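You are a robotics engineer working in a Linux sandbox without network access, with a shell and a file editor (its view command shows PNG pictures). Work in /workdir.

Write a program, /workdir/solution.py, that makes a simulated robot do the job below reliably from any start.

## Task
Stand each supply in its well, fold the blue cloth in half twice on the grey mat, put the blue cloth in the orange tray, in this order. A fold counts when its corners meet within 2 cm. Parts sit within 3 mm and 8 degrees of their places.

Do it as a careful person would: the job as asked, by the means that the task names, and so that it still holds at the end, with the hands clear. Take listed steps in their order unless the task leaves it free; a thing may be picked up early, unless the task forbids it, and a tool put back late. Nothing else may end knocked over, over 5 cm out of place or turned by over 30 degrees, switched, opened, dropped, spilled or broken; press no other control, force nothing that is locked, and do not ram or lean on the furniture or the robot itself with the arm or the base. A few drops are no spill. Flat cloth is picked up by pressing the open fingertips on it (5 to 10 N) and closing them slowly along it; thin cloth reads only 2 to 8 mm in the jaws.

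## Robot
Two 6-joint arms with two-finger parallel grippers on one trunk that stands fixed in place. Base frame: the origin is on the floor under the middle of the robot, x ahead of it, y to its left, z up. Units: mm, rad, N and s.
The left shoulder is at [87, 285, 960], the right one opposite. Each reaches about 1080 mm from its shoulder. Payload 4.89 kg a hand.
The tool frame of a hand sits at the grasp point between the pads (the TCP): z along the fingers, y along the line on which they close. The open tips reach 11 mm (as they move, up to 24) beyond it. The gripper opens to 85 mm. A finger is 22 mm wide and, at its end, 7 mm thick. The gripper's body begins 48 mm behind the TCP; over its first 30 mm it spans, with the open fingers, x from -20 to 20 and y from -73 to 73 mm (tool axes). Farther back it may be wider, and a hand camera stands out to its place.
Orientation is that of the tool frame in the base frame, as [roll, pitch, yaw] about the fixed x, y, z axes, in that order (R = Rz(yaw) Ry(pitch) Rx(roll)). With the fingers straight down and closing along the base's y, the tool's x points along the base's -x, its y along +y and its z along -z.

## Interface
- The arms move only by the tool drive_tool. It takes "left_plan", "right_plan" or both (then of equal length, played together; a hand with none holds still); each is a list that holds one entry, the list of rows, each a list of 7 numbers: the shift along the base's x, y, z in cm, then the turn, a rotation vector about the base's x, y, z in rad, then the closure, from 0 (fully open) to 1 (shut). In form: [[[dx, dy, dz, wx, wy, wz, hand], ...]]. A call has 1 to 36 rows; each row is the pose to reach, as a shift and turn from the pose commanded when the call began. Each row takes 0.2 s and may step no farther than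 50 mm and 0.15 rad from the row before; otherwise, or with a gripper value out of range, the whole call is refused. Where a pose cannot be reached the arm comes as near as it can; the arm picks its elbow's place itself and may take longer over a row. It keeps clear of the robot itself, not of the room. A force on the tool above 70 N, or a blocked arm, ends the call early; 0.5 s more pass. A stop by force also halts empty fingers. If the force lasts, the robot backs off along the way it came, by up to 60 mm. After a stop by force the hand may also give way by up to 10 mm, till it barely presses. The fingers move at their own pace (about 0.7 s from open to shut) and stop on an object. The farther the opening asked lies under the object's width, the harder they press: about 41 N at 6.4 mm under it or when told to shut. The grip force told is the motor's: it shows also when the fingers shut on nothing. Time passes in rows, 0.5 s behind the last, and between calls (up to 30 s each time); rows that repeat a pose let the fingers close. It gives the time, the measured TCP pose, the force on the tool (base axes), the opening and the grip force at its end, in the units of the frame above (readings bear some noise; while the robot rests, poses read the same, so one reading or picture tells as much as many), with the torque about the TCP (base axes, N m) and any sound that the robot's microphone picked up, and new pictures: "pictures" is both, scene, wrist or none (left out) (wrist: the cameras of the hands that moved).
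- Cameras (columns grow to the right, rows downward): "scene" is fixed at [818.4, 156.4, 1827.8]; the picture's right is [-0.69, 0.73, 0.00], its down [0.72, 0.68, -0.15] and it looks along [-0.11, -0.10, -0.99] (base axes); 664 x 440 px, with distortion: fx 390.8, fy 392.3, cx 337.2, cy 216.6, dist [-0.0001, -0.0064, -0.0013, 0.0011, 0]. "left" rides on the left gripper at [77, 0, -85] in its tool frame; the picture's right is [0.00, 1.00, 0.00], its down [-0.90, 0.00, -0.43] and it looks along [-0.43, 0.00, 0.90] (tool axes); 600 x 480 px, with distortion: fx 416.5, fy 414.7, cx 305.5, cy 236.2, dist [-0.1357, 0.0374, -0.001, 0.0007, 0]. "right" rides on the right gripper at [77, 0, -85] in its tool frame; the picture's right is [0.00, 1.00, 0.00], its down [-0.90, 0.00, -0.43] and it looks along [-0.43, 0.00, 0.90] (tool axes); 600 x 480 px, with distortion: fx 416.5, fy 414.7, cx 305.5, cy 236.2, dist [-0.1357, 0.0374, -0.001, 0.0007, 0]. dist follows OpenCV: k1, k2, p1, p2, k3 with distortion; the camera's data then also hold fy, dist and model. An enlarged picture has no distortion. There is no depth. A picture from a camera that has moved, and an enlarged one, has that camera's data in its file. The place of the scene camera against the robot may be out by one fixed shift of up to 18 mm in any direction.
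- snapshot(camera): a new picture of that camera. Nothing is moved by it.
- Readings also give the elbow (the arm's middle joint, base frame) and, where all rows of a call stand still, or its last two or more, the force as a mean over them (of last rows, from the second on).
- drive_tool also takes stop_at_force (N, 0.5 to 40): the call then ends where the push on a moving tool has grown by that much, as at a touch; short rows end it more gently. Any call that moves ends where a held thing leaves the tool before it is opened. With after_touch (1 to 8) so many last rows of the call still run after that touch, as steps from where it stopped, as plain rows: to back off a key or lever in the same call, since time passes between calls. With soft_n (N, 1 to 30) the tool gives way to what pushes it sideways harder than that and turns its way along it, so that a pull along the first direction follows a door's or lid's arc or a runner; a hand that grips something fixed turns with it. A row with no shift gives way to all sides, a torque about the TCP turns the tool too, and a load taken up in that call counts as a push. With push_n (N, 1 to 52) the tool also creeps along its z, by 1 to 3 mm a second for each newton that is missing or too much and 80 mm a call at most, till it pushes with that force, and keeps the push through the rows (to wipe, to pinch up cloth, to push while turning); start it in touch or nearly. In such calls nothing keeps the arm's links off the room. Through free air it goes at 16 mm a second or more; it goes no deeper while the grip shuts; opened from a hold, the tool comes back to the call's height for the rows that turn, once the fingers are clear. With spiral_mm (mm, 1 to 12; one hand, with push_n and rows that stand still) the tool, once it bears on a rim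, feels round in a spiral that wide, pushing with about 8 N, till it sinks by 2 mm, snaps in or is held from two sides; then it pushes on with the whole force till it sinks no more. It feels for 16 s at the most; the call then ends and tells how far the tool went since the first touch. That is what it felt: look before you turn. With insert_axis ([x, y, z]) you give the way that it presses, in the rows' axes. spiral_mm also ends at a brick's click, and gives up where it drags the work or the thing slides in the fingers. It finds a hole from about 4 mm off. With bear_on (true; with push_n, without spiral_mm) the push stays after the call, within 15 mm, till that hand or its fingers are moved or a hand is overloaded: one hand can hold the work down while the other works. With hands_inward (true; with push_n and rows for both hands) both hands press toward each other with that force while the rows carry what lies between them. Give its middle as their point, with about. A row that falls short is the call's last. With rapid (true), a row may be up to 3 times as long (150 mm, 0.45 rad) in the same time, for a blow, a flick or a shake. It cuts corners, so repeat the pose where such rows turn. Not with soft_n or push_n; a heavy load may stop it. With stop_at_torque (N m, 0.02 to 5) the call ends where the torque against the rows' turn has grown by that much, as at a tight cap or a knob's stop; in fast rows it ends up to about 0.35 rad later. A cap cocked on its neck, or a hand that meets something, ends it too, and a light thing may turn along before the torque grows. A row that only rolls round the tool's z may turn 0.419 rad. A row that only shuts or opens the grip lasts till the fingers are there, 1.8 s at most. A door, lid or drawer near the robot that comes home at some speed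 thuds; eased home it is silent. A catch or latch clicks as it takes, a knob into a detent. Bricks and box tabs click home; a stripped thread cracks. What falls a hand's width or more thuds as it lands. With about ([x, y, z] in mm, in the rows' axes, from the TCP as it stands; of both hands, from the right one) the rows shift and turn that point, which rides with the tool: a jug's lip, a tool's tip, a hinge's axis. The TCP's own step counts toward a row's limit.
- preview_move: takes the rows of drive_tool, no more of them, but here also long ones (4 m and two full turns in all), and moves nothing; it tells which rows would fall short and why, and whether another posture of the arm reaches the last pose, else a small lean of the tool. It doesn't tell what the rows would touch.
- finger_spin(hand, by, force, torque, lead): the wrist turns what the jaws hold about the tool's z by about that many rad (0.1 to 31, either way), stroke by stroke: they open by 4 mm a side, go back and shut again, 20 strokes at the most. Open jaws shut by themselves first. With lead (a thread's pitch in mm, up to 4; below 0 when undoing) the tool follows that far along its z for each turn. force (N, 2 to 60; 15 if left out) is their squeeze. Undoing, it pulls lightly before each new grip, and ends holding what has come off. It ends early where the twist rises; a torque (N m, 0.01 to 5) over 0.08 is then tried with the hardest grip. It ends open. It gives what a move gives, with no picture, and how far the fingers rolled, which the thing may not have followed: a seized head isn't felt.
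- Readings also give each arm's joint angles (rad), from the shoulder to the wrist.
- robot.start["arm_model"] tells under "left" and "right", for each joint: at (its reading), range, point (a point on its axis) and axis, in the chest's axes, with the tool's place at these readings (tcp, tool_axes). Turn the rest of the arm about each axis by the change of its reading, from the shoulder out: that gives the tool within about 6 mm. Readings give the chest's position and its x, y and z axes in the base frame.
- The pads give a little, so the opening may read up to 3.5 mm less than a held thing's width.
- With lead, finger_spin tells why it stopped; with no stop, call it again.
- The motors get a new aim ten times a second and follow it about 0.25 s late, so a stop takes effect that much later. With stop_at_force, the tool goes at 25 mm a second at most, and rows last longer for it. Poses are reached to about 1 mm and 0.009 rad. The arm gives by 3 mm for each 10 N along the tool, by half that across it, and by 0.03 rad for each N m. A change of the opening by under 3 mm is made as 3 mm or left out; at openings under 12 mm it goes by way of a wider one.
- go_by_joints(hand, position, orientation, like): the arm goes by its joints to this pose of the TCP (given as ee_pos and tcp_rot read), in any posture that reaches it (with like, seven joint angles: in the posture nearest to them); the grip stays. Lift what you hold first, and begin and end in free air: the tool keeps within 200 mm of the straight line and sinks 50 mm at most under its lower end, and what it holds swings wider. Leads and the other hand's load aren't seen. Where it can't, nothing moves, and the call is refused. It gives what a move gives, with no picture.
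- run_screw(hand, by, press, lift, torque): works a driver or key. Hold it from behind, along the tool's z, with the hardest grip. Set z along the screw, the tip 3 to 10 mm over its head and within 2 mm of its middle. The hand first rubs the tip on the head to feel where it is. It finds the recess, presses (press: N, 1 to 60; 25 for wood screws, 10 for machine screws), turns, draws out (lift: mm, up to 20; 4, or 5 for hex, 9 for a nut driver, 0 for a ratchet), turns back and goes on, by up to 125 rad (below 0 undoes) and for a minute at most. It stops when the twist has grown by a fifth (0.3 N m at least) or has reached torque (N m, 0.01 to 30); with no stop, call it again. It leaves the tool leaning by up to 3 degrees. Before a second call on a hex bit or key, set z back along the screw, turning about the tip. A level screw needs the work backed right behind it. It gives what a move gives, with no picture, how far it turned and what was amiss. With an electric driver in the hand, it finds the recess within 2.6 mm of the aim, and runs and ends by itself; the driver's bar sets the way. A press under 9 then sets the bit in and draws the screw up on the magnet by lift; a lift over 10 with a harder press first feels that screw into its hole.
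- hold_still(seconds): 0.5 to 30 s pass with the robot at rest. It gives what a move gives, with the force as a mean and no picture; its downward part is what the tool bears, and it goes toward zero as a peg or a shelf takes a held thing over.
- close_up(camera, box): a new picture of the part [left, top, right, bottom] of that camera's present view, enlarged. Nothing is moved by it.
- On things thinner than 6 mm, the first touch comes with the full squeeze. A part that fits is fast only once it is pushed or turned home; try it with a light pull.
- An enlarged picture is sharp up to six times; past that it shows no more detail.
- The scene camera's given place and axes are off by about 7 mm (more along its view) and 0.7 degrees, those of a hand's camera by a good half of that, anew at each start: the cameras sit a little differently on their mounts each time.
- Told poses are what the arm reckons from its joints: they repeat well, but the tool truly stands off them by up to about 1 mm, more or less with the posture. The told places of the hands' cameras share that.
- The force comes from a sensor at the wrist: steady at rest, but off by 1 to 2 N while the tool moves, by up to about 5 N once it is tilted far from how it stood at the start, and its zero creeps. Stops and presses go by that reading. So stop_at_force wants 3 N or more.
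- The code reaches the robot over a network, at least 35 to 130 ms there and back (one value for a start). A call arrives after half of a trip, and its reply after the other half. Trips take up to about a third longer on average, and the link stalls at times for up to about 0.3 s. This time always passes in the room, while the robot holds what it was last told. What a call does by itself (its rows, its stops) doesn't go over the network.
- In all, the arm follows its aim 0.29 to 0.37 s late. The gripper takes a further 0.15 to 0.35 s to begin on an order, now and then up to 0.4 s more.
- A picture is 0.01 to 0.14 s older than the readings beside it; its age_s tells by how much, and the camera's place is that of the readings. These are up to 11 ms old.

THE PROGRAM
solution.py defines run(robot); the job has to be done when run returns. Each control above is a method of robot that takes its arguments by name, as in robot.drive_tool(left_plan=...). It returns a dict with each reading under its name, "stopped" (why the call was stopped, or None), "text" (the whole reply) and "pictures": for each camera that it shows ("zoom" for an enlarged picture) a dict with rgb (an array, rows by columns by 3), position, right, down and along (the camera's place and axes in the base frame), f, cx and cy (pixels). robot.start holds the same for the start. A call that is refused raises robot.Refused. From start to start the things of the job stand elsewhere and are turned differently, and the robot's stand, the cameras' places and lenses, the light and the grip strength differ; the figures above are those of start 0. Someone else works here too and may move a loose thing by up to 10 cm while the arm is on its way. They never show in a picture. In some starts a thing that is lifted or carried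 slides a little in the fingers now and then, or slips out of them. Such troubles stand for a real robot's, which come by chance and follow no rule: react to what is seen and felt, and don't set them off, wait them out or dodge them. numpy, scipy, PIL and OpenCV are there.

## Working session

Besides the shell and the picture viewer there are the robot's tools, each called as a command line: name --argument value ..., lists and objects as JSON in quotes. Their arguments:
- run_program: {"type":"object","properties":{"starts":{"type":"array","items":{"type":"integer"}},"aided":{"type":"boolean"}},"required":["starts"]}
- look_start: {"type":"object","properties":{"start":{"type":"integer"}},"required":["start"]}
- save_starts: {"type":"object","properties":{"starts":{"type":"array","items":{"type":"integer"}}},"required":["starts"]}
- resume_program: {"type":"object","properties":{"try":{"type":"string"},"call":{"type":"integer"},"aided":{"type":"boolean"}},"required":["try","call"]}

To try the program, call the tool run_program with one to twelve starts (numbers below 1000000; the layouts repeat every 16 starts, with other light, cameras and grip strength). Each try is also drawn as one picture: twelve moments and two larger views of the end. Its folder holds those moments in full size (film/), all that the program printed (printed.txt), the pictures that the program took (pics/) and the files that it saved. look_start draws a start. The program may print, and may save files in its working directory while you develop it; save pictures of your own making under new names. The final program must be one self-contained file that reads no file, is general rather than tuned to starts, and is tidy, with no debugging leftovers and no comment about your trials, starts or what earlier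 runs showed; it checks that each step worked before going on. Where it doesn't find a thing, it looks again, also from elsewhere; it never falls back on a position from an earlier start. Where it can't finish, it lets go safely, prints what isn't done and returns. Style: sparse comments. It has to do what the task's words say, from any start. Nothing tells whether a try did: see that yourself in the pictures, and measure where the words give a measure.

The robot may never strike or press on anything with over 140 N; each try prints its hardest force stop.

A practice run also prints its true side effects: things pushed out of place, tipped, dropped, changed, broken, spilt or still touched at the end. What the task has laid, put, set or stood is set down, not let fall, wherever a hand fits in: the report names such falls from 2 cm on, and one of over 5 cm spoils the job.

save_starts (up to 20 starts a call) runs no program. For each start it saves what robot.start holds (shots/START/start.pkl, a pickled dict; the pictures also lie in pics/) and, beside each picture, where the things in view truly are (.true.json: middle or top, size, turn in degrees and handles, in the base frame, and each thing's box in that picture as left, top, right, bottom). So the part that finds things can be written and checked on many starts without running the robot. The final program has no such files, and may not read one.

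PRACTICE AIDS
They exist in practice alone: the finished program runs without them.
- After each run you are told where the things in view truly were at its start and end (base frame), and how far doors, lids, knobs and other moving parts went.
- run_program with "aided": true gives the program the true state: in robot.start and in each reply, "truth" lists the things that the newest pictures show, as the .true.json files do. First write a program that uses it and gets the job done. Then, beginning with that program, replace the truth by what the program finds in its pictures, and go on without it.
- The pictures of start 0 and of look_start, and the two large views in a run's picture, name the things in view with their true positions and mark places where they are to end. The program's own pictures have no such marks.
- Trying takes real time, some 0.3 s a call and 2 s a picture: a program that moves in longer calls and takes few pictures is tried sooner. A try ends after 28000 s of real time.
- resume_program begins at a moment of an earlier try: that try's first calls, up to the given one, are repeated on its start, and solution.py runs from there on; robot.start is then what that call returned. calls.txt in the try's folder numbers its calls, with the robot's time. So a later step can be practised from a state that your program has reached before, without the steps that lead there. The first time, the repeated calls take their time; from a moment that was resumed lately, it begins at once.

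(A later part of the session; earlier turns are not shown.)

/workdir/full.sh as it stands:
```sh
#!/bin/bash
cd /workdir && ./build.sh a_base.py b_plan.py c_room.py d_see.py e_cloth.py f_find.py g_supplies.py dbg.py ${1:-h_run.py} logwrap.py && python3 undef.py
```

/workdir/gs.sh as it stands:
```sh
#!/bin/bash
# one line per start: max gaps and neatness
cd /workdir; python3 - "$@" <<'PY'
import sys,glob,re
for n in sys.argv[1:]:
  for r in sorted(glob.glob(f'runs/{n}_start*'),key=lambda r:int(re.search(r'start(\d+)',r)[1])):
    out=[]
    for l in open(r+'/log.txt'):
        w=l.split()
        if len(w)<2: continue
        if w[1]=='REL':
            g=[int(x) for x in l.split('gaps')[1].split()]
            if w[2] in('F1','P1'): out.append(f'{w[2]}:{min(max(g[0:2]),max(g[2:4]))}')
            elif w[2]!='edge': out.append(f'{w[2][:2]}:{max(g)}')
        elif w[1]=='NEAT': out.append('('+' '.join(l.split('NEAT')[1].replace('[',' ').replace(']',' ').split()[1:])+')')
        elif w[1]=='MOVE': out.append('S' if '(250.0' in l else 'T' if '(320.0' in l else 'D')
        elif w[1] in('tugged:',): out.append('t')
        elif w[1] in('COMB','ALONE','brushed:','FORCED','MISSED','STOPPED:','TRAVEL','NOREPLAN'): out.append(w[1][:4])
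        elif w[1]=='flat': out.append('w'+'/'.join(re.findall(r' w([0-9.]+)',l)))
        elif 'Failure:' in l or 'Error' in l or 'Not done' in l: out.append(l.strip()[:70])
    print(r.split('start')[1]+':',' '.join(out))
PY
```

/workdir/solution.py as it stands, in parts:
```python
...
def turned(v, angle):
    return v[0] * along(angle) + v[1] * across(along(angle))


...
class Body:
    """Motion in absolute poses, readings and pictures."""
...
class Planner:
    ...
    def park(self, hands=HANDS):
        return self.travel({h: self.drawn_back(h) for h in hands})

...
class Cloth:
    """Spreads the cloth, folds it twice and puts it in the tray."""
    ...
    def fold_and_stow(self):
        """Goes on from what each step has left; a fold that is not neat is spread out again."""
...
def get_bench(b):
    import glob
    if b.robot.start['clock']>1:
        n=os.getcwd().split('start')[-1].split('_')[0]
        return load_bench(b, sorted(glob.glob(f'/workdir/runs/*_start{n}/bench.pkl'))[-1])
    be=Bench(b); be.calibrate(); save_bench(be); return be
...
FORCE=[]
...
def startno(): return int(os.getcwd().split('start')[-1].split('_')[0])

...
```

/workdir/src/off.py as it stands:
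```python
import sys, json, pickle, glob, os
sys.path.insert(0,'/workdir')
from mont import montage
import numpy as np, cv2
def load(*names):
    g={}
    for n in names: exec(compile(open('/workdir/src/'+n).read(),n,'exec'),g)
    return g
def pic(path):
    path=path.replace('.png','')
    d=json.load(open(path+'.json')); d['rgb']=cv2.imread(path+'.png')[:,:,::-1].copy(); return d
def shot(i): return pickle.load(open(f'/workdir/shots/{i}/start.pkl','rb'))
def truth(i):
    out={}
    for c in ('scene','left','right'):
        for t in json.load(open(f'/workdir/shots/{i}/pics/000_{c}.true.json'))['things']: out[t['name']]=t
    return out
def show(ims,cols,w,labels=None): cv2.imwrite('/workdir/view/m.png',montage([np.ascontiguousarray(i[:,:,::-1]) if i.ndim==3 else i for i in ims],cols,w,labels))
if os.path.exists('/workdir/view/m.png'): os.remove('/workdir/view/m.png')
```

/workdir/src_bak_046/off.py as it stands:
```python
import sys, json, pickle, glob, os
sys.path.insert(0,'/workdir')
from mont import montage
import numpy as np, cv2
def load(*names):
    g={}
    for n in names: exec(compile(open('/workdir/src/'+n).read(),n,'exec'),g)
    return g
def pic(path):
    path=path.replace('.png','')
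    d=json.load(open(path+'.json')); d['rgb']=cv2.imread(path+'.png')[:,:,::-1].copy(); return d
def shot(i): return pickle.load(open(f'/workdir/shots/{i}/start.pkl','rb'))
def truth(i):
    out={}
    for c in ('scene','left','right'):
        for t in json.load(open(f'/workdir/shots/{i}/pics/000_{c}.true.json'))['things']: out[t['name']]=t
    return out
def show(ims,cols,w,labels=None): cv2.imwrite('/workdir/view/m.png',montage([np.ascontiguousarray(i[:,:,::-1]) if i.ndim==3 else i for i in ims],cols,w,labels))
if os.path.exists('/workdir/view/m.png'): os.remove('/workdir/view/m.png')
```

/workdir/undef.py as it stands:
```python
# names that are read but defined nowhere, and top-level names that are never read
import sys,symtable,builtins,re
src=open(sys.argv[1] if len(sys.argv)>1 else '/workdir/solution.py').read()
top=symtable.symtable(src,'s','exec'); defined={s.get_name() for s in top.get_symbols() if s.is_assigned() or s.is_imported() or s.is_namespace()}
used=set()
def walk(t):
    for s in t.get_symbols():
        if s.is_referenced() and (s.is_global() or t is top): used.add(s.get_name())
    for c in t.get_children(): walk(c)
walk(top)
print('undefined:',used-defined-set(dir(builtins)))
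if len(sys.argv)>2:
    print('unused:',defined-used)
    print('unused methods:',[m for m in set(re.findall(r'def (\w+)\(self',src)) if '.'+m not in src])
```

```bash
cd /workdir && cat src/f_find.py src/g_supplies.py
```

```text
# ---------------------------------------------------------------- seeing the supplies

# Hue (None for white), height at which the fingertips take it, its side as pairs of height and half width,
# the levels of that profile that show as edges, and half its length if it is a block.
Supply = namedtuple("Supply", "name hue grip profile edges half_length", defaults=((-1,), None))
SUPPLIES = (
    Supply("alcohol bottle", None, 45.0, ((0, 19), (68, 19), (80, 18.5), (87, 10.5), (104, 10)), (-1, -1, 2)),
    Supply("glue stick", 275.0, 54.0, ((0, 12.3), (20, 12.3), (20.5, 13), (72.5, 13), (73, 12.2), (88, 12.4))),
    Supply("dust brush", 46.0, 30.0, ((0, 9.5), (49, 9.5), (50, 7), (61, 7), (78, 7.9)), (-1, 1, 0)),
    Supply("scouring block", 135.0, 33.0, ((0, 12), (60, 12)), half_length=23.0),
    Supply("grease pot", 3.0, 31.0, ((0, 15.6), (7, 15.3), (8, 16), (42, 16), (43, 15.3), (46, 15.3), (47, 15.8), (56, 15.8))))
RIM_HEIGHT = 30.0
WELL_FLOOR = 8.0
RIM_EDGES = (1.2, 4.2)

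# The middle of a thing, its direction, how well it matched and, if it lies, the height of its axis.
Spot = namedtuple("Spot", "point angle score lying", defaults=(0.0,))


def height(supply):
    return supply.profile[-1][0]


def radius(supply):
    return max(half for _, half in supply.profile)


def section(supply, half):
    """The outline of a standing supply where it has that half width."""
    if supply.half_length is None:
        return half * along(np.linspace(0, 2 * np.pi, 48, endpoint=False)).T
    return CORNER_SIGNS * [supply.half_length + half - radius(supply), half]


def standing_outlines(supply):
    return [(z, section(supply, half)) for z, half in (supply.profile[level] for level in supply.edges)]


def rim_outlines(supply):
    return [(RIM_HEIGHT, section(supply, radius(supply) + more)) for more in RIM_EDGES]


def lying_outlines(supply):
    """For each way to lie: the height of the axis, and the outline with its height. The top points along x."""
    side = np.array(supply.profile, float) - [height(supply) / 2, 0]
    half = radius(supply)
    ways = [(half, half, 1.0)] if supply.half_length is None else [
        (half, 2 * half, supply.half_length / half), (supply.half_length, 2 * supply.half_length, 1.0)]
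    return [(axis, [(z, np.vstack([side * [1, wide], side[::-1] * [1, -wide]]))]) for axis, z, wide in ways]


def edge_field(view, grid, z):
    """The edges that the view shows on a level, as complex numbers with twice the angle of their normals."""
    points = at(grid.points, z)
    rows, columns = np.gradient(cv2.GaussianBlur(np.log(view.sample(points) + 25), (0, 0), 1.1), axis=(0, 1))
    edges = ((columns + 1j * rows) ** 2).mean(-1)
    return view.shows(points, 8) * edges / (ndimage.maximum_filter(abs(edges), 5) + 1e-4)


def outline_match(field, outline):
    """For each cell, how much of the outline (in cells) around it runs along edges."""
    reach = int(abs(outline).max()) + 2
    kernel = np.zeros((2 * reach + 1,) * 2, complex)
    for a, b in zip(outline, np.roll(outline, -1, 0)):
        points = reach + np.linspace(a, b, int(2 * norm(b - a)) + 2)
        for cells in (np.int32(points) + corner for corner in product((0, 1), repeat=2)):
            weights = (1 - abs(points - cells)).prod(1) * np.sqrt(norm(b - a)) / len(points)
            np.add.at(kernel, (cells[:, 1], cells[:, 0]), -weights * np.exp(2j * heading(b - a)))
    kernel /= abs(kernel).sum()
    return sum(cv2.filter2D(np.float32(part(field)), -1, np.float32(part(kernel)), borderType=cv2.BORDER_CONSTANT)
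               for part in (np.real, np.imag))


def best_match(views, grid, floor, outlines, angles, weight=1.0):
    """The spot where the outlines, each at its height over the floor, fit all views best."""
    fields = [[edge_field(view, grid, floor + z) for z, _ in outlines] for view in views]
    spots = []
    for angle in angles:
        axes = np.array([along(angle), across(along(angle))]) @ grid.axes.T / grid.step
        scores = [np.mean([outline_match(field, outline @ axes) for field, (_, outline) in zip(levels, outlines)], 0)
                  for levels in fields]
        scores[1:] = [cv2.dilate(score, np.ones((9, 9))) for score in scores[1:]]
        score = weight * np.prod(np.maximum(scores, 0.02), 0) ** (1 / len(views))
        cell = np.unravel_index(score.argmax(), score.shape)
        spots.append(Spot(grid.points[cell], angle, float(score[cell])))
    return max(spots, key=lambda spot: spot.score)


def coloured(supply, views, whites, grid, z, bright=0.8):
    """The share of the views that show the supply's colour near each cell."""
    points, total, count = at(grid.points, z), 0, 0
    for view in views:
        rgb = cv2.blur(view.sample(points), (3, 3)) / whites[view.camera]
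        hue, saturation, value = cv2.split(cv2.cvtColor(np.float32(rgb), cv2.COLOR_RGB2HSV))
        if supply.hue is None:
            mask = (saturation < 0.33) & (value > bright)
        else:
            mask = (saturation > 0.42) & (value > 0.2) & (abs(wrap(hue - supply.hue, 360)) < 22)
        total, count = total + ndimage.maximum_filter(mask, int(8 / grid.step)), count + view.shows(points)
    return total / np.maximum(count, 1)


def best_lying(supply, views, bench, grid, angles, weight=1.0):
    weight = weight * coloured(supply, views, bench.white, grid, bench.table + 20, bright=1.7)
    return max((best_match(views, grid, bench.table, outlines, angles, weight)._replace(lying=axis)
                for axis, outlines in lying_outlines(supply)), key=lambda spot: spot.score)


def top_first(supply, view, spot, table):
    """The lying supply's spot with its direction toward the top, going by how its width changes."""
    levels, halves = np.array(supply.profile).T
    stations, outward = np.arange(2, levels[-1] - 1.9, 0.25), np.arange(halves.min() - 2, halves.max() + 2, 0.1)
    axis = spot.point + np.outer(stations - levels[-1] / 2, along(spot.angle))
    widths = 0
    for sign in (1, -1):
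        strip = view.sample(at(axis[:, None] + np.outer(sign * outward, across(along(spot.angle))), table + spot.lying))
        strip = np.log(strip + 25) if supply.hue is None else balanced(strip + 10, np.ones(3))
        widths += outward[(ndimage.gaussian_filter(strip, (3, 3, 0), (0, 1, 0)) ** 2).sum(-1).argmax(1)]
    misses = [np.abs(miss - np.median(miss)).clip(max=1.2).mean()
              for miss in np.array([widths, widths[::-1]]) - 2 * np.interp(stations, levels, halves)]
    note("ends", np.array(misses))
    return spot._replace(angle=spot.angle + np.pi * np.argmin(misses))


# ---------------------------------------------------------------- handling the supplies

HOVER = 135.0
MOST_SUPPLY_MOVES = 22
# The gripper as boxes: from and to what distance behind the fingertips, half width, and spread beyond the pads.
GRIPPER_BOXES = np.array([(0, 18, 11, 9), (18, 36, 14, 18), (36, 100, 20, 34), (100, 200, 60, 30)], float)


def surface(supply, point, angle=0.0):
    """Points on a supply that stands with its foot at the point."""
    heights, halves = np.array(supply.profile).T
    rim = section(supply, halves[0])
    rim = np.vstack([np.linspace(a, b, 5) for a, b in zip(rim, np.roll(rim, 1, 0))]) if len(rim) == 4 else rim[::3]
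    rim = rim @ [along(angle), across(along(angle))]
    return point + np.vstack([at(rim * np.interp(z, heights, halves) / halves[0], z) for z in np.linspace(0, heights[-1], 9)])


def finger_room(pose, opening, points):
    """The least distance from the gripper to the points."""
    x, y, z = ((points - pose[:3]) @ tool_frame(pose)[1]).T[..., None]
    start, end, half, spread = GRIPPER_BOXES.T
    outside = [abs(x) - half, abs(y) - opening / 2 - spread, np.maximum(start + z, -z - end)]
    return float(np.max(outside, 0).min(initial=np.inf))


class Supplies:
    """Stands the supplies in their wells."""

    def __init__(self, bench):
        self.bench, self.body, self.plan = bench, bench.body, bench.plan
        self.table = bench.table
        self.spots, self.wells, self.done = {}, {}, set()
        self.tries = dict.fromkeys(SUPPLIES, 0)
        self.mistakes = {supply: [] for supply in SUPPLIES}
        self.grid = self.hand = None

    def find_area(self):
        """Settles on the part of the table where the coloured supplies are, and on the hand that is nearer."""
        bench = self.bench
        self.plan.park()
        view, grid = self.body.look("scene"), Grid(bench.middle, 700, 3.0, bench.angle)
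        on_table = (bench.inland(grid.points) > -10) & (bench.inland(grid.points) < 450)
        found = [grid.points[blob].mean(0) for supply in SUPPLIES if supply.hue and supply.hue > 90
                 for blob in blobs(on_table & (coloured(supply, [view], bench.white, grid, self.table + 30) > 0))[:1]]
        if not found:
            raise Failure("the supplies were not found")
        side = np.sign((np.mean(found, 0) - bench.middle) @ across(bench.forward))
        self.centre = bench.place(170, side * 340)
        self.grid = Grid(self.centre, 290, 1.0, bench.angle)
        self.hand = min(HANDS, key=lambda h: norm(self.centre - self.body.arm[h].base[:2]))

    def overview(self, tries):
        body, target = self.body, at(self.centre, self.table)
        area = self.bench.square(self.centre, 270, self.table + 50)
        posts = sorted(self.bench.lookouts(self.hand, self.centre, (0.35, 0.5, 0.62)), key=lambda post: post[0])
        if not any(self.plan.approach({self.hand: pose}, FULL_OPENING) for _, pose, _ in posts[2 * tries % 7:]):
            raise Failure("the hand cannot look at the supplies")
        views = [body.look(self.hand), body.enlarge(self.bench.scene, area)]
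        keep("sup", (vdump(body, views), self.bench.white, self.centre, self.table, body.robot.snapshot(camera="scene").get("truth")))
        return views

    def survey(self, tries):
        """Finds the wells, and each supply in its well or outside."""
        views, grid = self.overview(tries), self.grid
        turns = {supply: np.arange(0, np.pi, 0.08) if supply.half_length else [0.0] for supply in SUPPLIES}
        self.wells = self.wells or {s: best_match(views, grid, self.table, rim_outlines(s), turns[s]) for s in SUPPLIES}
        apart = {s: np.linalg.norm(grid.points - well.point, axis=-1) for s, well in self.wells.items()}
        free = np.min(list(apart.values()), 0) > 35
        self.done = set()
        for supply in SUPPLIES:
            outlines = standing_outlines(supply)
            doubt = (self.bench.inland(grid.points) > 0) * 1.0
            for point in self.mistakes[supply]:
                doubt[np.linalg.norm(grid.points - point, axis=-1) < 15] *= 0.6
            weight = doubt * coloured(supply, views, self.bench.white, grid, self.table + 0.6 * height(supply))
            inside = best_match(views, grid, self.table + WELL_FLOOR, outlines, [self.wells[supply].angle], weight * (apart[supply] < 5))
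            self.spots[supply] = best_match(views, grid, self.table, outlines, turns[supply], weight * free)
            if inside.score > max(self.spots[supply].score, 0.12):
                self.done.add(supply)
            elif self.spots[supply].score < 0.25 or self.tries[supply]:
                lying = best_lying(supply, views, self.bench, grid, np.arange(0, 2 * np.pi, 0.12), doubt)
                note("lying", supply.name, lying)
                self.spots[supply] = max(self.spots[supply], lying, key=lambda spot: spot.score)
            note("spot", supply.name, "in", inside.score, "out", self.spots[supply].score, self.spots[supply].point, "well", self.wells[supply].point, self.wells[supply].score)
        self.plan.things = np.array([[*self.foot(s)[:2], z, max(radius(s), s.half_length or 0) + 12] for s in SUPPLIES
                                     for z in self.table + np.linspace(15, height(s) - 10, 3)
                                     if s in self.done or not self.spots[s].lying]).reshape(-1, 4)

    def foot(self, supply):
        if supply in self.done:
            return at(self.wells[supply].point, self.table + WELL_FLOOR)
        return at(self.spots[supply].point, self.table)

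    def others(self, supply):
        return np.vstack([surface(s, self.foot(s), (self.wells if s in self.done else self.spots)[s].angle)
                          for s in SUPPLIES if s is not supply])

    def holds(self, supply, spot, tilt):
        """Cost, pose and width of the ways to hold the supply where it stands at the spot."""
        points, arm = self.others(supply), self.body.arm[self.hand]
        count = 4 if supply.half_length else 24
        for k in range(count):
            width = 2 * (supply.half_length if supply.half_length and k % 2 else radius(supply))
            yaw = spot.angle + 2 * np.pi * k / count
            pose = arm.unwound(make_pose(at(spot.point, self.table + supply.grip + 11 * abs(tilt)), yaw, tilt * along(yaw)))
            pose[:2] += 10 * pose[4:]
            room = finger_room(pose, width + 14, points)
            if room > 0 and all(arm.spare(raised(pose, z)) > 10 for z in (0, 120)):
                swing = wrap(yaw - heading(spot.point - arm.base[:2]))
                yield 8 / min(room, 15) + abs(swing) / 8 + abs(tilt), pose, width

    def route(self, supply, start, end):
        """Cost and poses of the lowest clear way for the held supply."""
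        points = self.others(supply)
        reach = np.hypot(radius(supply), supply.half_length or 0)
        fronts = [[]] + [[shifted(end, sign * 60 * self.bench.forward)] for sign in (-1, 1)]
        for lift, via in product((48, 72, 100, 122), fronts):
            poses = [raised(pose, lift) for pose in (start, *via, end)]
            way = np.vstack([np.linspace(a, b, 12) for a, b in zip(poses, poses[1:])])
            tall = points[points[:, 2] > self.table + lift - 11, :2]
            if (cdist(way[:, :2], tall).min(initial=np.inf) > reach + 4
                    and all(finger_room(pose, 2 * reach, points) > 6 and self.body.arm[self.hand].spare(pose) > 5 for pose in way)):
                return lift / 50 + abs(end[3] - start[3]) / 8, poses
        return np.inf, None

    def course(self, supply):
        """Cost, first pose, last pose and width of the best way to take the supply to its well."""
        for tilt in (0.0, 0.15, 0.3, 0.5):
            ends = [sorted(self.holds(supply, spot, tilt), key=lambda hold: hold[0])[:4]
                    for spot in (self.spots[supply], self.wells[supply])]
            found = [(a[0] + b[0] + self.route(supply, a[1], b[1])[0], a[1], b[1], a[2]) for a, b in product(*ends) if a[2] == b[2]]
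            if found and min(way[0] for way in found) < np.inf:
                return min(found, key=lambda way: way[0])
        return np.inf, None, None, None

    def above(self, pose):
        return raised(pose, self.table + HOVER - pose[2])

    def look_closely(self, pose, opening, spot, outlines):
        """Finds the outlines again from just above the pose; None if they are not near the spot."""
        body, hand = self.body, self.hand
        if not self.plan.approach({hand: self.above(pose)}, opening):
            return None
        body.grip([hand], opening)
        view = body.look(hand)
        angles = spot.angle + (np.arange(-0.14, 0.15, 0.007) if len(outlines[0][1]) == 4 else np.zeros(1))
        grid = Grid(spot.point, 42, 0.25)
        found = best_match([view], grid, self.table, outlines, angles, np.linalg.norm(grid.points - spot.point, axis=-1) < 12)
        keep("near", (vdump(body, [view]), found, outlines, self.table))
        note("close", found.point, found.angle, found.score, found.point - spot.point, "yaw", pose[3])
        return found if found.score > 0.21 and norm(found.point - spot.point) < 7 else None

    def lower(self, pose):
        """Lowers the hand toward the pose till it touches."""
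        self.body.move(self.hand, raised(pose, -3), speed=25, stop_at_force=5)
        rep(self.body, "lower", [self.hand])

    def holding(self, width):
        return width - 6 < self.body.width(self.hand) < width + 3

    def take(self, pose, width, clearance):
        """Comes down to the pose, slowly over the last clearance, and grips; tells whether it holds the supply."""
        body, hand = self.body, self.hand
        body.move(hand, raised(pose, clearance), speed=100)
        if body.move(hand, pose, speed=25, stop_at_force=4):
            body.move(hand, pose, speed=15, stop_at_force=5)
        if body.aim[hand][2] < pose[2] + 7:
            body.grip([hand], width + 6, width, width - 8, 0)
        rep(body, "gripped", [hand])
        return self.holding(width)

    def let_go(self, width):
        body, hand = self.body, self.hand
        body.grip([hand], width + 5, width + 14)
        body.move(hand, self.above(body.aim[hand]), speed=120)

    def insert(self, seat, width):
        """Lowers the held supply into its well, feeling for it if need be; tells whether the hand may open."""
        body, hand = self.body, self.hand
        self.lower(seat)
        for search in ({}, {"spiral_mm": 6}, None):
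            if body.pose(hand)[2] < seat[2] + 10 or not self.holding(width):
                return True
            if search is not None:
                body.grip([hand], *[0] * 8, push_n=8, insert_axis=[0, 0, -1], **search)
                rep(body, "push " + str(search), [hand])
        return False

    def transfer(self, supply, start, end, width):
        """Takes the supply to its well, or back if it does not go in."""
        body, hand, opening = self.body, self.hand, width + 14
        well = self.look_closely(end, opening, self.wells[supply], rim_outlines(supply)) or self.wells[supply]
        spot = self.look_closely(start, opening, self.spots[supply], standing_outlines(supply))
        if spot is None:
            note("MISTAKE")
            return self.mistakes[supply].append(self.spots[supply].point)
        start, end = (shifted(pose, [*(new.point - old.point), 0, new.angle - old.angle]) for pose, new, old
                      in ((start, spot, self.spots[supply]), (end, well, self.wells[supply])))
        route = self.route(supply, start, end)[1]
        if route is None:
            return
        if self.take(start, width, height(supply) - supply.grip + 12):
            stopped = fumble(self, supply, route) or body.move(hand, *route, speed=90, dwell=1)
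            rep(body, "carried", [hand]); tsup(body, supply)
            if self.holding(width) and (stopped or not self.insert(raised(end, WELL_FLOOR), width)):
                note("BACK")
                body.move(hand, *route[0 if stopped else -1::-1], speed=90)
                self.lower(start)
        self.let_go(width)
        tsup(body, supply)

    def look_down(self, supply):
        """Finds a lying supply again from straight above it; None if it is not there."""
        spot, bench = self.spots[supply], self.bench
        for _ in range(3):
            aimed = spot.point
            view = bench.look_down(at(aimed, self.table), 270)
            spot = best_lying(supply, [view], bench, Grid(aimed, 130, 1.0), np.arange(0, 2 * np.pi, 0.07))
            note("down", spot)
            if norm(spot.point - aimed) < 20:
                break
        if spot.score < 0.28:
            return None
        view = self.body.enlarge(view, at([spot.point + s * height(supply) * 0.7 * along(spot.angle) for s in (1, -1)], self.table + 15))
        spot = best_lying(supply, [view], bench, Grid(spot.point, 60, 0.4), spot.angle + np.arange(-0.06, 0.07, 0.015))
        keep("down", (vdump(self.body, [view]), self.bench.white, supply.name, self.table, self.body.robot.snapshot(camera="scene").get("truth"), spot))
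        note("fine", spot); tsup(self.body, supply)
        return spot if supply.half_length else top_first(supply, view, spot, self.table)

    def righting(self, supply, spot, opening, swing):
        """Poses that take a lying supply to a free place and raise its top by the angle swing."""
        arm, top = self.body.arm[self.hand], along(spot.angle)
        drawn = {OTHER[self.hand]: self.plan.drawn_back(OTHER[self.hand])}
        points = np.vstack([self.others(supply)] + [at(well.point + rim_outlines(s)[1][1], self.table + RIM_HEIGHT - 3)
                                                    for s, well in self.wells.items()])
        places = [self.centre + turned(shift, self.bench.angle) for shift in product((-90, -50), range(-100, 201, 30))]
        places = sorted(places, key=lambda p: norm(p - spot.point) - 10 * min(cdist([p], points[:, :2]).min(), 100))[:3]
        tips = max(spot.lying - 9, 9) if swing else 5 + (0, 0, 16, 30)[self.tries[supply] % 4]
        holds = product((0.6, 0.8, 0.45, 0.95), (-8,)) if swing else product((0.0, 0.4, -0.4), (-5, -18, 10, 22))
        for (tilt, shift), flip in product(holds, (0, np.pi)):
            out = supply.grip + shift - height(supply) / 2
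            first = arm.unwound(make_pose(at(spot.point + out * top, self.table + tips), spot.angle + flip, -tilt * top))
            if finger_room(first, opening, points) < 0 or self.plan.clear(self.hand, first) is None:
                continue
            for turn, place in product((0, 0.8, -0.8, 1.6, -1.6, 2.4, -2.4), places):
                then = turned(top, turn)
                end = at(place, supply.grip + shift) if swing else at(place + out * then, 5)
                last = make_pose(end + [0, 0, self.table], first[3] + turn, (swing - tilt) * then)
                poses = [first, self.above(first), self.above(last), raised(last, 45), last]
                if finger_room(last, opening, points) > 5 and all(
                        self.plan.passable({**drawn, self.hand: a}, {**drawn, self.hand: b}) for a, b in zip(poses, poses[1:])):
                    return poses
        return None

    def set_upright(self, supply):
        """Stands a lying supply on the table; from the rack or a tight place it is first laid in the open."""
        body, hand, spot = self.body, self.hand, self.look_down(supply)
        if spot is None:
            note("MISTAKE")
            return self.mistakes[supply].append(self.spots[supply].point)
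        width = 2 * (radius(supply) + (supply.half_length or spot.lying) - spot.lying)
        axis = spot.point + np.outer([-0.5, 0, 0.5], height(supply) * along(spot.angle))
        level = cdist(axis, [well.point for well in self.wells.values()]).min() > 48
        poses = level and self.righting(supply, spot, width + 14, np.pi / 2) or self.righting(supply, spot, width + 14, 0.0)
        note("righting", level, poses and (poses[0], poses[-1]))
        if poses and self.plan.approach({hand: poses[1]}, width + 14):
            if self.take(poses[0], width, 50) and not body.move(hand, *poses[1:-1], speed=90, dwell=1):
                tsup(body, supply)
                self.lower(raised(poses[-1], -8))
            self.let_go(width)
            tsup(body, supply)

    def stand_all(self):
        self.find_area()
        for tries in range(MOST_SUPPLY_MOVES):
            self.survey(tries - len(self.done) - (tries > 0))
            courses = {supply: (0.0,) if self.spots[supply].lying else self.course(supply)
                       for supply in SUPPLIES if supply not in self.done}
            if not courses:
                note("ALL DONE")
                return
            supply = min(courses, key=lambda s: courses[s][0] + self.tries[s])
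            self.tries[supply] += 1
            note("COURSE", supply.name, courses[supply][0])
            if self.spots[supply].lying:
                self.set_upright(supply)
            elif courses[supply][0] < np.inf:
                self.transfer(supply, *courses[supply][1:])
        raise Failure("not in a well: " + ", ".join(supply.name for supply in SUPPLIES if supply not in self.done))
```

```bash
cd /workdir && cp -r src src_bak_049 && cat > src/exp.py <<'EOF'

def run(robot):
    b = Body(robot)
    if startno() in (87, 88, 196): FORCE.append("slip")
    be = get_bench(b)
    be.plan.things=np.array([[*be.middle+turned([30,y],be.angle),790,45] for y in (230,280,330,380,430)])
    Cloth(be).fold_and_stow()
    be.plan.park()
EOF
./full.sh exp.py; grep -c . solution.py; ls runs | tail -15; grep -h "spot\b" runs/048_start100/log.txt | head -5; grep -h "mat " runs/048_start100/log.txt | cut -c1-100
```

```text
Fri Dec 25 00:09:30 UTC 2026
undefined: set()
1855
046_start83
046_start84
047_start10
048_start100
048_start148
048_start72
048_start73
048_start74
048_start76
048_start77
048_start78
048_start80
048_start85
048_start86
048_start91
[116] spot alcohol bottle in 0.04 out 0.55 [ 739.252 -317.717] well [ 882.07  -334.834] 0.53
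[118] spot glue stick in 0.0 out 0.6 [ 945.11  -230.954] well [ 915.34 -300.22] 0.5
[127] spot dust brush in 0.0 out 0.35 [ 824.871 -260.529] well [ 811.287 -405.472] 0.48
[141] spot scouring block in 0.0 out 0.55 [870.309 -82.384] well [ 778.02  -437.257] 0.51
[143] spot grease pot in 0.0 out 0.61 [ 691.921 -274.534] well [ 845.263 -371.566] 0.53
[18] mat [ 574.632 -580.687  738.58    -0.792  175.074  179.959] 0.05 {'left': array([-1.961,  3.029
[69] mat [ 575.291 -576.703  741.899   -0.786  174.818  179.8  ] 0.07 {'left': array([-1.946,  3.086
```

run_program --starts '[87,88,100,148,164,196]' --aided true

```text
start 87: the program ran to its end; ended at 1396 s after 562 calls; force stops 0; side effects: none; picture: runs/049_start87/film.png
truly, at the start (base frame, mm): glue stick middle [852.0, 297.0, 784.0], turned 159.0 degrees; small alcohol bottle middle [743.0, 312.0, 792.0], turned 167.0 degrees; grease pot middle [729.0, 189.0, 768.0], turned 4.0 degrees; dust brush middle [691.0, 273.0, 779.0], turned -114.0 degrees; scouring block middle [757.0, 388.0, 770.0], turned 93.0 degrees; blue cloth middle [865.0, -102.0, 759.0], its own corners [[881.0, 14.0, 744.0], [892.0, -81.0, 743.0], [944.0, -158.0, 743.0], [764.0, -114.0, 743.0]], 32% lying open; grey mat top [865.0, -100.0, 742.0], turned -90.0 degrees; care tray top [850.0, -420.0, 744.0], turned -90.0 degrees
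truly, at the end (base frame, mm): glue stick middle [852.0, 297.0, 784.0], turned 159.0 degrees; small alcohol bottle middle [743.0, 312.0, 792.0], turned 167.0 degrees; grease pot middle [729.0, 189.0, 768.0], turned 4.0 degrees; dust brush middle [691.0, 273.0, 779.0], turned -114.0 degrees; scouring block middle [757.0, 388.0, 770.0], turned 93.0 degrees; blue cloth middle [844.0, -97.0, 744.0], its own corners [[828.0, 80.0, 744.0], [681.0, -111.0, 750.0], [858.0, -273.0, 743.0], [1015.0, -87.0, 752.0]], 98% lying open; grey mat top [865.0, -100.0, 742.0], turned -90.0 degrees; care tray top [850.0, -420.0, 744.0], turned -90.0 degrees; orange tray middle [850.0, -420.0, 751.0], turned -90.0 degrees
Traceback (most recent call last):
  File "solution.py", line 2149, in run
    _run(robot)
    ~~~~^^^^^^^
  File "solution.py", line 2139, in run
    Cloth(be).fold_and_stow()
    ~~~~~~~~~~~~~~~~~~~~~~~^^
  File "solution.py", line 1619, in fold_and_stow
    corners = self.spread()
  File "solution.py", line 1442, in spread
    sight, flat = self.smooth(0.76 - 0.065 * min(lifts, 2))
                  ~~~~~~~~~~~^^^^^^^^^^^^^^^^^^^^^^^^^^^^^^
  File "solution.py", line 1413, in smooth
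    sight = self.look()
  File "solution.py", line 1316, in look
    raise Failure("the cloth would not come to lie flat and neat")
<run_path>.Failure: the cloth would not come to lie flat and neat

start 88: the program ran to its end; ended at 496 s after 229 calls; force stops 0; side effects: none; picture: runs/049_start88/film.png
truly, at the start (base frame, mm): glue stick middle [632.0, 152.0, 784.0], turned -168.0 degrees; small alcohol bottle middle [697.0, 156.0, 792.0], turned -67.0 degrees; grease pot middle [731.0, 68.0, 768.0], turned 19.0 degrees; dust brush middle [758.0, 304.0, 779.0], turned -116.0 degrees; scouring block middle [786.0, 423.0, 770.0], turned -149.0 degrees; blue cloth middle [814.0, -185.0, 757.0], its own corners [[901.0, -93.0, 744.0], [842.0, -170.0, 743.0], [870.0, -285.0, 743.0], [705.0, -166.0, 743.0]], 36% lying open; grey mat top [815.0, -150.0, 742.0], turned -90.0 degrees; care tray top [800.0, -470.0, 744.0], turned -90.0 degrees; orange tray middle [800.0, -470.0, 751.0], turned -90.0 degrees
truly, at the end (base frame, mm): glue stick middle [632.0, 152.0, 784.0], turned -168.0 degrees; small alcohol bottle middle [697.0, 156.0, 792.0], turned -67.0 degrees; grease pot middle [731.0, 68.0, 768.0], turned 19.0 degrees; dust brush middle [758.0, 304.0, 779.0], turned -116.0 degrees; scouring block middle [786.0, 423.0, 770.0], turned -149.0 degrees; blue cloth middle [794.0, -461.0, 748.0], its own corners [[732.0, -404.0, 745.0], [732.0, -403.0, 747.0], [730.0, -401.0, 749.0], [739.0, -400.0, 754.0]], 27% lying open; grey mat top [815.0, -150.0, 742.0], turned -90.0 degrees; care tray top [800.0, -470.0, 744.0], turned -90.0 degrees; orange tray middle [800.0, -470.0, 751.0], turned -90.0 degrees

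start 100: the program ran to its end; ended at 671 s after 318 calls; force stops 0; side effects: none; picture: runs/049_start100/film.png
truly, at the start (base frame, mm): glue stick middle [947.0, -231.0, 784.0], turned -8.0 degrees; small alcohol bottle middle [741.0, -318.0, 792.0], turned -26.0 degrees; grease pot middle [693.0, -275.0, 768.0], turned 82.0 degrees; dust brush middle [826.0, -261.0, 779.0], turned -168.0 degrees; scouring block middle [874.0, -82.0, 770.0], turned -144.0 degrees; blue cloth middle [601.0, -594.0, 759.0], its own corners [[692.0, -513.0, 743.0], [635.0, -599.0, 743.0], [606.0, -702.0, 746.0], [533.0, -524.0, 743.0]], 33% lying open; grey mat top [576.0, -576.0, 742.0], turned -135.0 degrees; care tray top [339.0, -792.0, 744.0], turned -135.0 degrees
truly, at the end (base frame, mm): glue stick middle [947.0, -231.0, 784.0], turned -8.0 degrees; small alcohol bottle middle [741.0, -318.0, 792.0], turned -26.0 degrees; grease pot middle [693.0, -275.0, 768.0], turned 82.0 degrees; dust brush middle [826.0, -261.0, 779.0], turned -168.0 degrees; scouring block middle [874.0, -82.0, 770.0], turned -144.0 degrees; blue cloth middle [339.0, -780.0, 749.0], its own corners [[335.0, -699.0, 745.0], [333.0, -699.0, 751.0], [330.0, -697.0, 748.0], [322.0, -698.0, 745.0]], 27% lying open; grey mat top [576.0, -576.0, 742.0], turned -135.0 degrees; care tray top [339.0, -792.0, 744.0], turned -135.0 degrees

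start 148: the program ran to its end; ended at 535 s after 228 calls; force stops 0; side effects: none; picture: runs/049_start148/film.png
truly, at the start (base frame, mm): glue stick middle [947.0, -231.0, 784.0], turned -8.0 degrees; small alcohol bottle middle [741.0, -318.0, 792.0], turned -26.0 degrees; grease pot middle [693.0, -275.0, 768.0], turned 82.0 degrees; dust brush middle [826.0, -261.0, 779.0], turned -168.0 degrees; scouring block middle [874.0, -82.0, 770.0], turned -144.0 degrees; blue cloth middle [601.0, -594.0, 759.0], its own corners [[692.0, -513.0, 743.0], [635.0, -599.0, 743.0], [606.0, -702.0, 746.0], [533.0, -524.0, 743.0]], 33% lying open; grey mat top [576.0, -576.0, 742.0], turned -135.0 degrees; care tray top [339.0, -792.0, 744.0], turned -135.0 degrees; orange tray middle [339.0, -792.0, 751.0], turned -135.0 degrees
truly, at the end (base frame, mm): glue stick middle [947.0, -231.0, 784.0], turned -8.0 degrees; small alcohol bottle middle [741.0, -318.0, 792.0], turned -26.0 degrees; grease pot middle [693.0, -275.0, 768.0], turned 82.0 degrees; dust brush middle [826.0, -261.0, 779.0], turned -168.0 degrees; scouring block middle [874.0, -82.0, 770.0], turned -144.0 degrees; blue cloth middle [342.0, -782.0, 749.0], its own corners [[347.0, -699.0, 752.0], [344.0, -701.0, 752.0], [350.0, -700.0, 754.0], [333.0, -701.0, 756.0]], 27% lying open; grey mat top [576.0, -576.0, 742.0], turned -135.0 degrees; orange tray middle [339.0, -792.0, 751.0], turned -135.0 degrees
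Traceback (most recent call last):
  File "solution.py", line 2149, in run
    _run(robot)
    ~~~~^^^^^^^
  File "solution.py", line 2139, in run
    Cloth(be).fold_and_stow()
    ~~~~~~~~~~~~~~~~~~~~~~~^^
  File "solution.py", line 1619, in fold_and_stow
    corners = self.spread()
  File "solution.py", line 1442, in spread
    sight, flat = self.smooth(0.76 - 0.065 * min(lifts, 2))
                  ~~~~~~~~~~~^^^^^^^^^^^^^^^^^^^^^^^^^^^^^^
  File "solution.py", line 1413, in smooth
    sight = self.look()
  File "solution.py", line 1320, in look
    sight = Sight(views, bench.white, near, self.z)
  File "solution.py", line 855, in __init__
    raise Failure("the cloth was not found")
<run_path>.Failure: the cloth was not found

start 164: the program ran to its end; ended at 802 s after 421 calls; force stops 0; side effects: none; picture: runs/049_start164/film.png
truly, at the start (base frame, mm): glue stick middle [947.0, -231.0, 784.0], turned -8.0 degrees; small alcohol bottle middle [741.0, -318.0, 792.0], turned -26.0 degrees; grease pot middle [693.0, -275.0, 768.0], turned 82.0 degrees; dust brush middle [826.0, -261.0, 779.0], turned -168.0 degrees; scouring block middle [874.0, -82.0, 770.0], turned -144.0 degrees; blue cloth middle [601.0, -594.0, 759.0], its own corners [[692.0, -513.0, 743.0], [635.0, -599.0, 743.0], [606.0, -702.0, 746.0], [533.0, -524.0, 743.0]], 33% lying open; grey mat top [576.0, -576.0, 742.0], turned -135.0 degrees; care tray top [339.0, -792.0, 744.0], turned -135.0 degrees; orange tray middle [339.0, -792.0, 751.0], turned -135.0 degrees
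truly, at the end (base frame, mm): glue stick middle [947.0, -231.0, 784.0], turned -8.0 degrees; small alcohol bottle middle [741.0, -318.0, 792.0], turned -26.0 degrees; grease pot middle [693.0, -275.0, 768.0], turned 82.0 degrees; dust brush middle [826.0, -261.0, 779.0], turned -168.0 degrees; scouring block middle [874.0, -82.0, 770.0], turned -144.0 degrees; blue cloth middle [552.0, -557.0, 744.0], its own corners [[674.0, -423.0, 746.0], [681.0, -680.0, 743.0], [428.0, -688.0, 749.0], [419.0, -436.0, 741.0]], 100% lying open; grey mat top [576.0, -576.0, 742.0], turned -135.0 degrees; care tray top [336.0, -795.0, 744.0], turned -134.0 degrees; orange tray middle [336.0, -795.0, 751.0], turned -134.0 degrees; safety goggles middle [474.0, -1181.0, 777.0], turned -155.0 degrees
Traceback (most recent call last):
  File "solution.py", line 2149, in run
    _run(robot)
    ~~~~^^^^^^^
  File "solution.py", line 2139, in run
    Cloth(be).fold_and_stow()
    ~~~~~~~~~~~~~~~~~~~~~~~^^
  File "solution.py", line 1619, in fold_and_stow
    corners = self.spread()
  File "solution.py", line 1442, in spread
    sight, flat = self.smooth(0.76 - 0.065 * min(lifts, 2))
                  ~~~~~~~~~~~^^^^^^^^^^^^^^^^^^^^^^^^^^^^^^
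  File "solution.py", line 1413, in smooth
    sight = self.look()
  File "solution.py", line 1316, in look
    raise Failure("the cloth would not come to lie flat and neat")
<run_path>.Failure: the cloth would not come to lie flat and neat

start 196: the program ran to its end; ended at 707 s after 310 calls; force stops 0; side effects: none; picture: runs/049_start196/film.png
truly, at the start (base frame, mm): glue stick middle [947.0, -231.0, 784.0], turned -8.0 degrees; small alcohol bottle middle [741.0, -318.0, 792.0], turned -26.0 degrees; grease pot middle [693.0, -275.0, 768.0], turned 82.0 degrees; dust brush middle [826.0, -261.0, 779.0], turned -168.0 degrees; scouring block middle [874.0, -82.0, 770.0], turned -144.0 degrees; blue cloth middle [601.0, -594.0, 759.0], its own corners [[692.0, -513.0, 743.0], [635.0, -599.0, 743.0], [606.0, -702.0, 746.0], [533.0, -524.0, 743.0]], 33% lying open; grey mat top [576.0, -576.0, 742.0], turned -135.0 degrees; care tray top [339.0, -792.0, 744.0], turned -135.0 degrees; orange tray middle [339.0, -792.0, 751.0], turned -135.0 degrees
truly, at the end (base frame, mm): glue stick middle [947.0, -231.0, 784.0], turned -8.0 degrees; small alcohol bottle middle [741.0, -318.0, 792.0], turned -26.0 degrees; grease pot middle [693.0, -275.0, 768.0], turned 82.0 degrees; dust brush middle [826.0, -261.0, 779.0], turned -168.0 degrees; scouring block middle [874.0, -82.0, 770.0], turned -144.0 degrees; blue cloth middle [341.0, -780.0, 748.0], its own corners [[341.0, -696.0, 745.0], [339.0, -696.0, 750.0], [342.0, -695.0, 752.0], [333.0, -701.0, 751.0]], 26% lying open; grey mat top [576.0, -576.0, 742.0], turned -135.0 degrees; care tray top [339.0, -792.0, 744.0], turned -135.0 degrees
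```

```bash
cd /workdir && ./gs.sh 049; grep -n "NEAT\|REL\|tray\|plan\|MISSED\|pinch\|lifted" runs/049_start148/log.txt | tail -22 | cut -c1-230
```

```text
87: S S FORC ALON S S S S S S S S S S S S S S D S t COMB brus COMB COMB t COMB COMB S COMB brus COMB COMB COMB COMB brus S COMB brus w <run_path>.Failure: the cloth would not come to lie flat and neat
88: S FORC ALON S S t t w1.6/1.6 F1:10 P1:6 (11.4 4.9 0.95) w3.2/3.5 F2:13 P2:11 (7. 6.3 0.96) w4.9 F2:12 P2:12 (3.6 3.6 0.97)
100: S t t t t w1.9/1.9 F1:27 P1:18 (16.1 4.9 0.95) w12.2 MISS F1:17 P1:14 (14.5 4.9 0.95) w2.9 F2:13 P2:12 (7.2 6. 0.95) w6.1 F2:13 P2:13 (6.1 4.6 0.96)
148: S S t w1.6/1.6 F1:9 P1:8 (12.3 5.2 0.96) w2.9 F2:13 P2:13 (8.7 6.3 0.95) w4.4 w <run_path>.Failure: the cloth was not found
164: S t COMB brus COMB brus COMB COMB COMB S t COMB COMB brus COMB COMB brus COMB S t COMB t t t t t t S t COMB COMB brus w <run_path>.Failure: the cloth would not come to lie flat and neat
196: S FORC ALON S S S t COMB w2.0/1.5 F1:10 P1:10 (10.5 4.7 0.98) w2.4 F2:11 P2:9 (6.8 5.5 0.97) w4.4 F2:11 P2:11 (3.8 3.7 0.97)
46:[380] plan (250.0, 250.0) 1.13 [('right', array([ 661.39, -455.66,  743.6 ,   -3.1 ,    0.  ,    0.  ])), ('left', array([ 525.87, -396.04,  747.2 ,   -0.04,    0.36,   -0.01]))] [('left', array([ 555.51, -356.72,  754.2 ,   -1
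48:[460|192.8] pinch: R(662.0 -455.6 743.5;-3.10 0.01 -0.01) F(0.9 -1.0 8.8) w2.3 L(528.3 -397.7 747.4;-0.04 0.36 -0.02) F(-0.3 0.2 8.3) w2.3 ('552 -634 750|506 -483 747|496 -382 752|679 -455 760', 0.42, 778.0)
49:[469|194.0] lifted: R(661.8 -455.7 754.0;-3.10 0.00 -0.01) F(0.6 -0.4 -0.2) w2.3 L(528.3 -396.0 754.5;-0.04 0.36 -0.01) F(-0.4 0.9 0.0) w2.3 ('553 -634 750|506 -483 747|495 -381 755|679 -455 770', 0.43, 778.0)
68:[661] REL edge 128 -126 7|-123 -124 -2|-126 125 -4|121 125 1  0.95 gaps 251 248 251 249 357 349
74:[697|285.6] flat pinch: L(494.8 -348.1 744.1;-2.53 0.78 -1.19) F(-1.3 -0.9 1.1) w1.6 R(348.9 -488.2 747.1;0.40 0.01 -1.11) F(0.9 -3.3 -1.9) w1.6 ('505 -679 751|327 -500 747|503 -323 746|677 -498 744', 0.95, 752.0)
78:[757] REL F1 4 -128 7|5 -125 7|-7 129 5|-1 125 0  0.52 gaps 3 9 253 255 258 250
82:[801] REL P1 4 -129 6|5 -125 6|-7 129 3|-1 125 0  0.52 gaps 4 8 255 255 259 250
84:[810] NEAT 1 [12.3  5.2] 0.96
88:[878] REL edge 129 -10 6|124 -7 6|-129 6 -2|-124 11 -4  0.51 gaps 5 8 254 254 259 249
95:[913] REL edge 129 -5 6|124 -3 5|-129 2 -3|-124 7 -6  0.51 gaps 5 8 254 253 258 249
101:[950|401.4] flat pinch: R(438.3 -404.5 745.9;-2.49 0.48 -0.86) F(1.3 -2.9 -0.4) w2.9 ('631 -553 749|629 -549 748|456 -370 758|459 -366 746', 0.51, 758.0)
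105:[1019] REL F2 1 -1 3|-3 -1 4|6 -3 5|-4 5 7  0.27 gaps 4 13 9 9 6 7
107:[1041] REL P2 1 -2 2|-2 -0 3|6 -3 4|-4 5 7  0.27 gaps 3 13 9 9 6 7
109:[1049] NEAT 2 [8.7 6.3] 0.95
110:[1053] tray (339.3469543457031, -790.2846069335938) (202.00006103515625, 198.00001525878906) 44.84
113:[1122] REL edge 0 4 0|2 -0 1|-1 7 2|-1 -10 4  0.27 gaps 5 17 15 8 4 11
117:[1158|481.6] flat pinch: R(453.4 -388.6 747.6;-2.48 0.49 -0.87) F(2.2 -3.9 4.6) w4.4 ('449 -371 757|447 -374 757|450 -367 760|437 -379 762', 0.27, 762.0)
118:[1216] tray shift [ 0. -0.]
120:[1273] tray (339.34698486328125, -790.284423828125) (202.0000762939453, 198.00006103515625) 44.84
121:[1276] plan (130.0, 310.0) 0.34 [('right', array([ 374.37, -381.52,  747.2 ,   -1.53,    0.01,   -0.36]))] [('right', array([ 466.82, -466.07,  754.2 ,   -0.79,    0.25,   -0.26]))]
122:[1289|523.9] pinch: R(375.0 -401.8 693.7;-1.53 0.01 -0.36) F(0.6 -1.0 -0.8) w0.0 ('347 -699 752|344 -701 752|350 -700 754|333 -701 756', 0.27, 766.0)
123:[1290|525.1] lifted: R(374.6 -401.9 707.2;-1.53 0.01 -0.36) F(0.8 -1.1 -0.7) w0.0 ('347 -699 752|344 -701 752|350 -700 754|333 -701 756', 0.27, 766.0)
```

```bash
cd /workdir && ls runs/049_start148/pics | tail -12; cat lz.py; tail -12 runs/049_start148/log.txt | cut -c1-200
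```

```text
242_right.json
242_right.png
247_scene.json
247_scene.png
249_zoom.json
249_zoom.png
257_zoom.json
257_zoom.png
258_zoom.json
258_zoom.png
259_zoom.json
259_zoom.png
# lz.py W pattern... : rectified views of looks with the true corners
import sys; sys.path.insert(0,'/workdir/src')
from off import *
globals().update(load('a_base.py'))
ims=[];lab=[]
for pat in sys.argv[3:]:
  pat,*sel=pat.split('@')
  for f in sorted(glob.glob('/workdir/runs/'+pat)):
    vs,white,near,z,t,op=pickle.load(open(f,'rb')); c=np.array(t['own_corners'])
    for i,x in enumerate(vs):
        if sel and str(i) not in sel[0]: continue
        v=View(*x); gr=Grid(c.mean(0),200,0.6,-np.pi/2); im=v.sample(at(gr.points,z)); im=np.uint8(np.clip(im*150/np.percentile(im[250:420,250:420,2],50),0,255))
        for p in c:
            q=gr.cell(v.on_level(v.project(p),z)).astype(int); cv2.circle(im,tuple(map(int,q)),3,(255,0,0),-1)
        ims.append(im[::-1].copy()); lab.append(f.split('start')[1][:-9]+' '+x[1])
show(ims,int(sys.argv[1]),int(sys.argv[2]),lab)
  File "solution.py", line 1619, in fold_and_stow
    corners = self.spread()
  File "solution.py", line 1442, in spread
    sight, flat = self.smooth(0.76 - 0.065 * min(lifts, 2))
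                  ~~~~~~~~~~~^^^^^^^^^^^^^^^^^^^^^^^^^^^^^^
  File "solution.py", line 1413, in smooth
    sight = self.look()
  File "solution.py", line 1320, in look
    sight = Sight(views, bench.white, near, self.z)
  File "solution.py", line 855, in __init__
    raise Failure("the cloth was not found")
<run_path>.Failure: the cloth was not found
```

```bash
cd /workdir && python3 lz.py 8 230 '049_start87/k*look*@0' && echo ok
```

```text
ok
```

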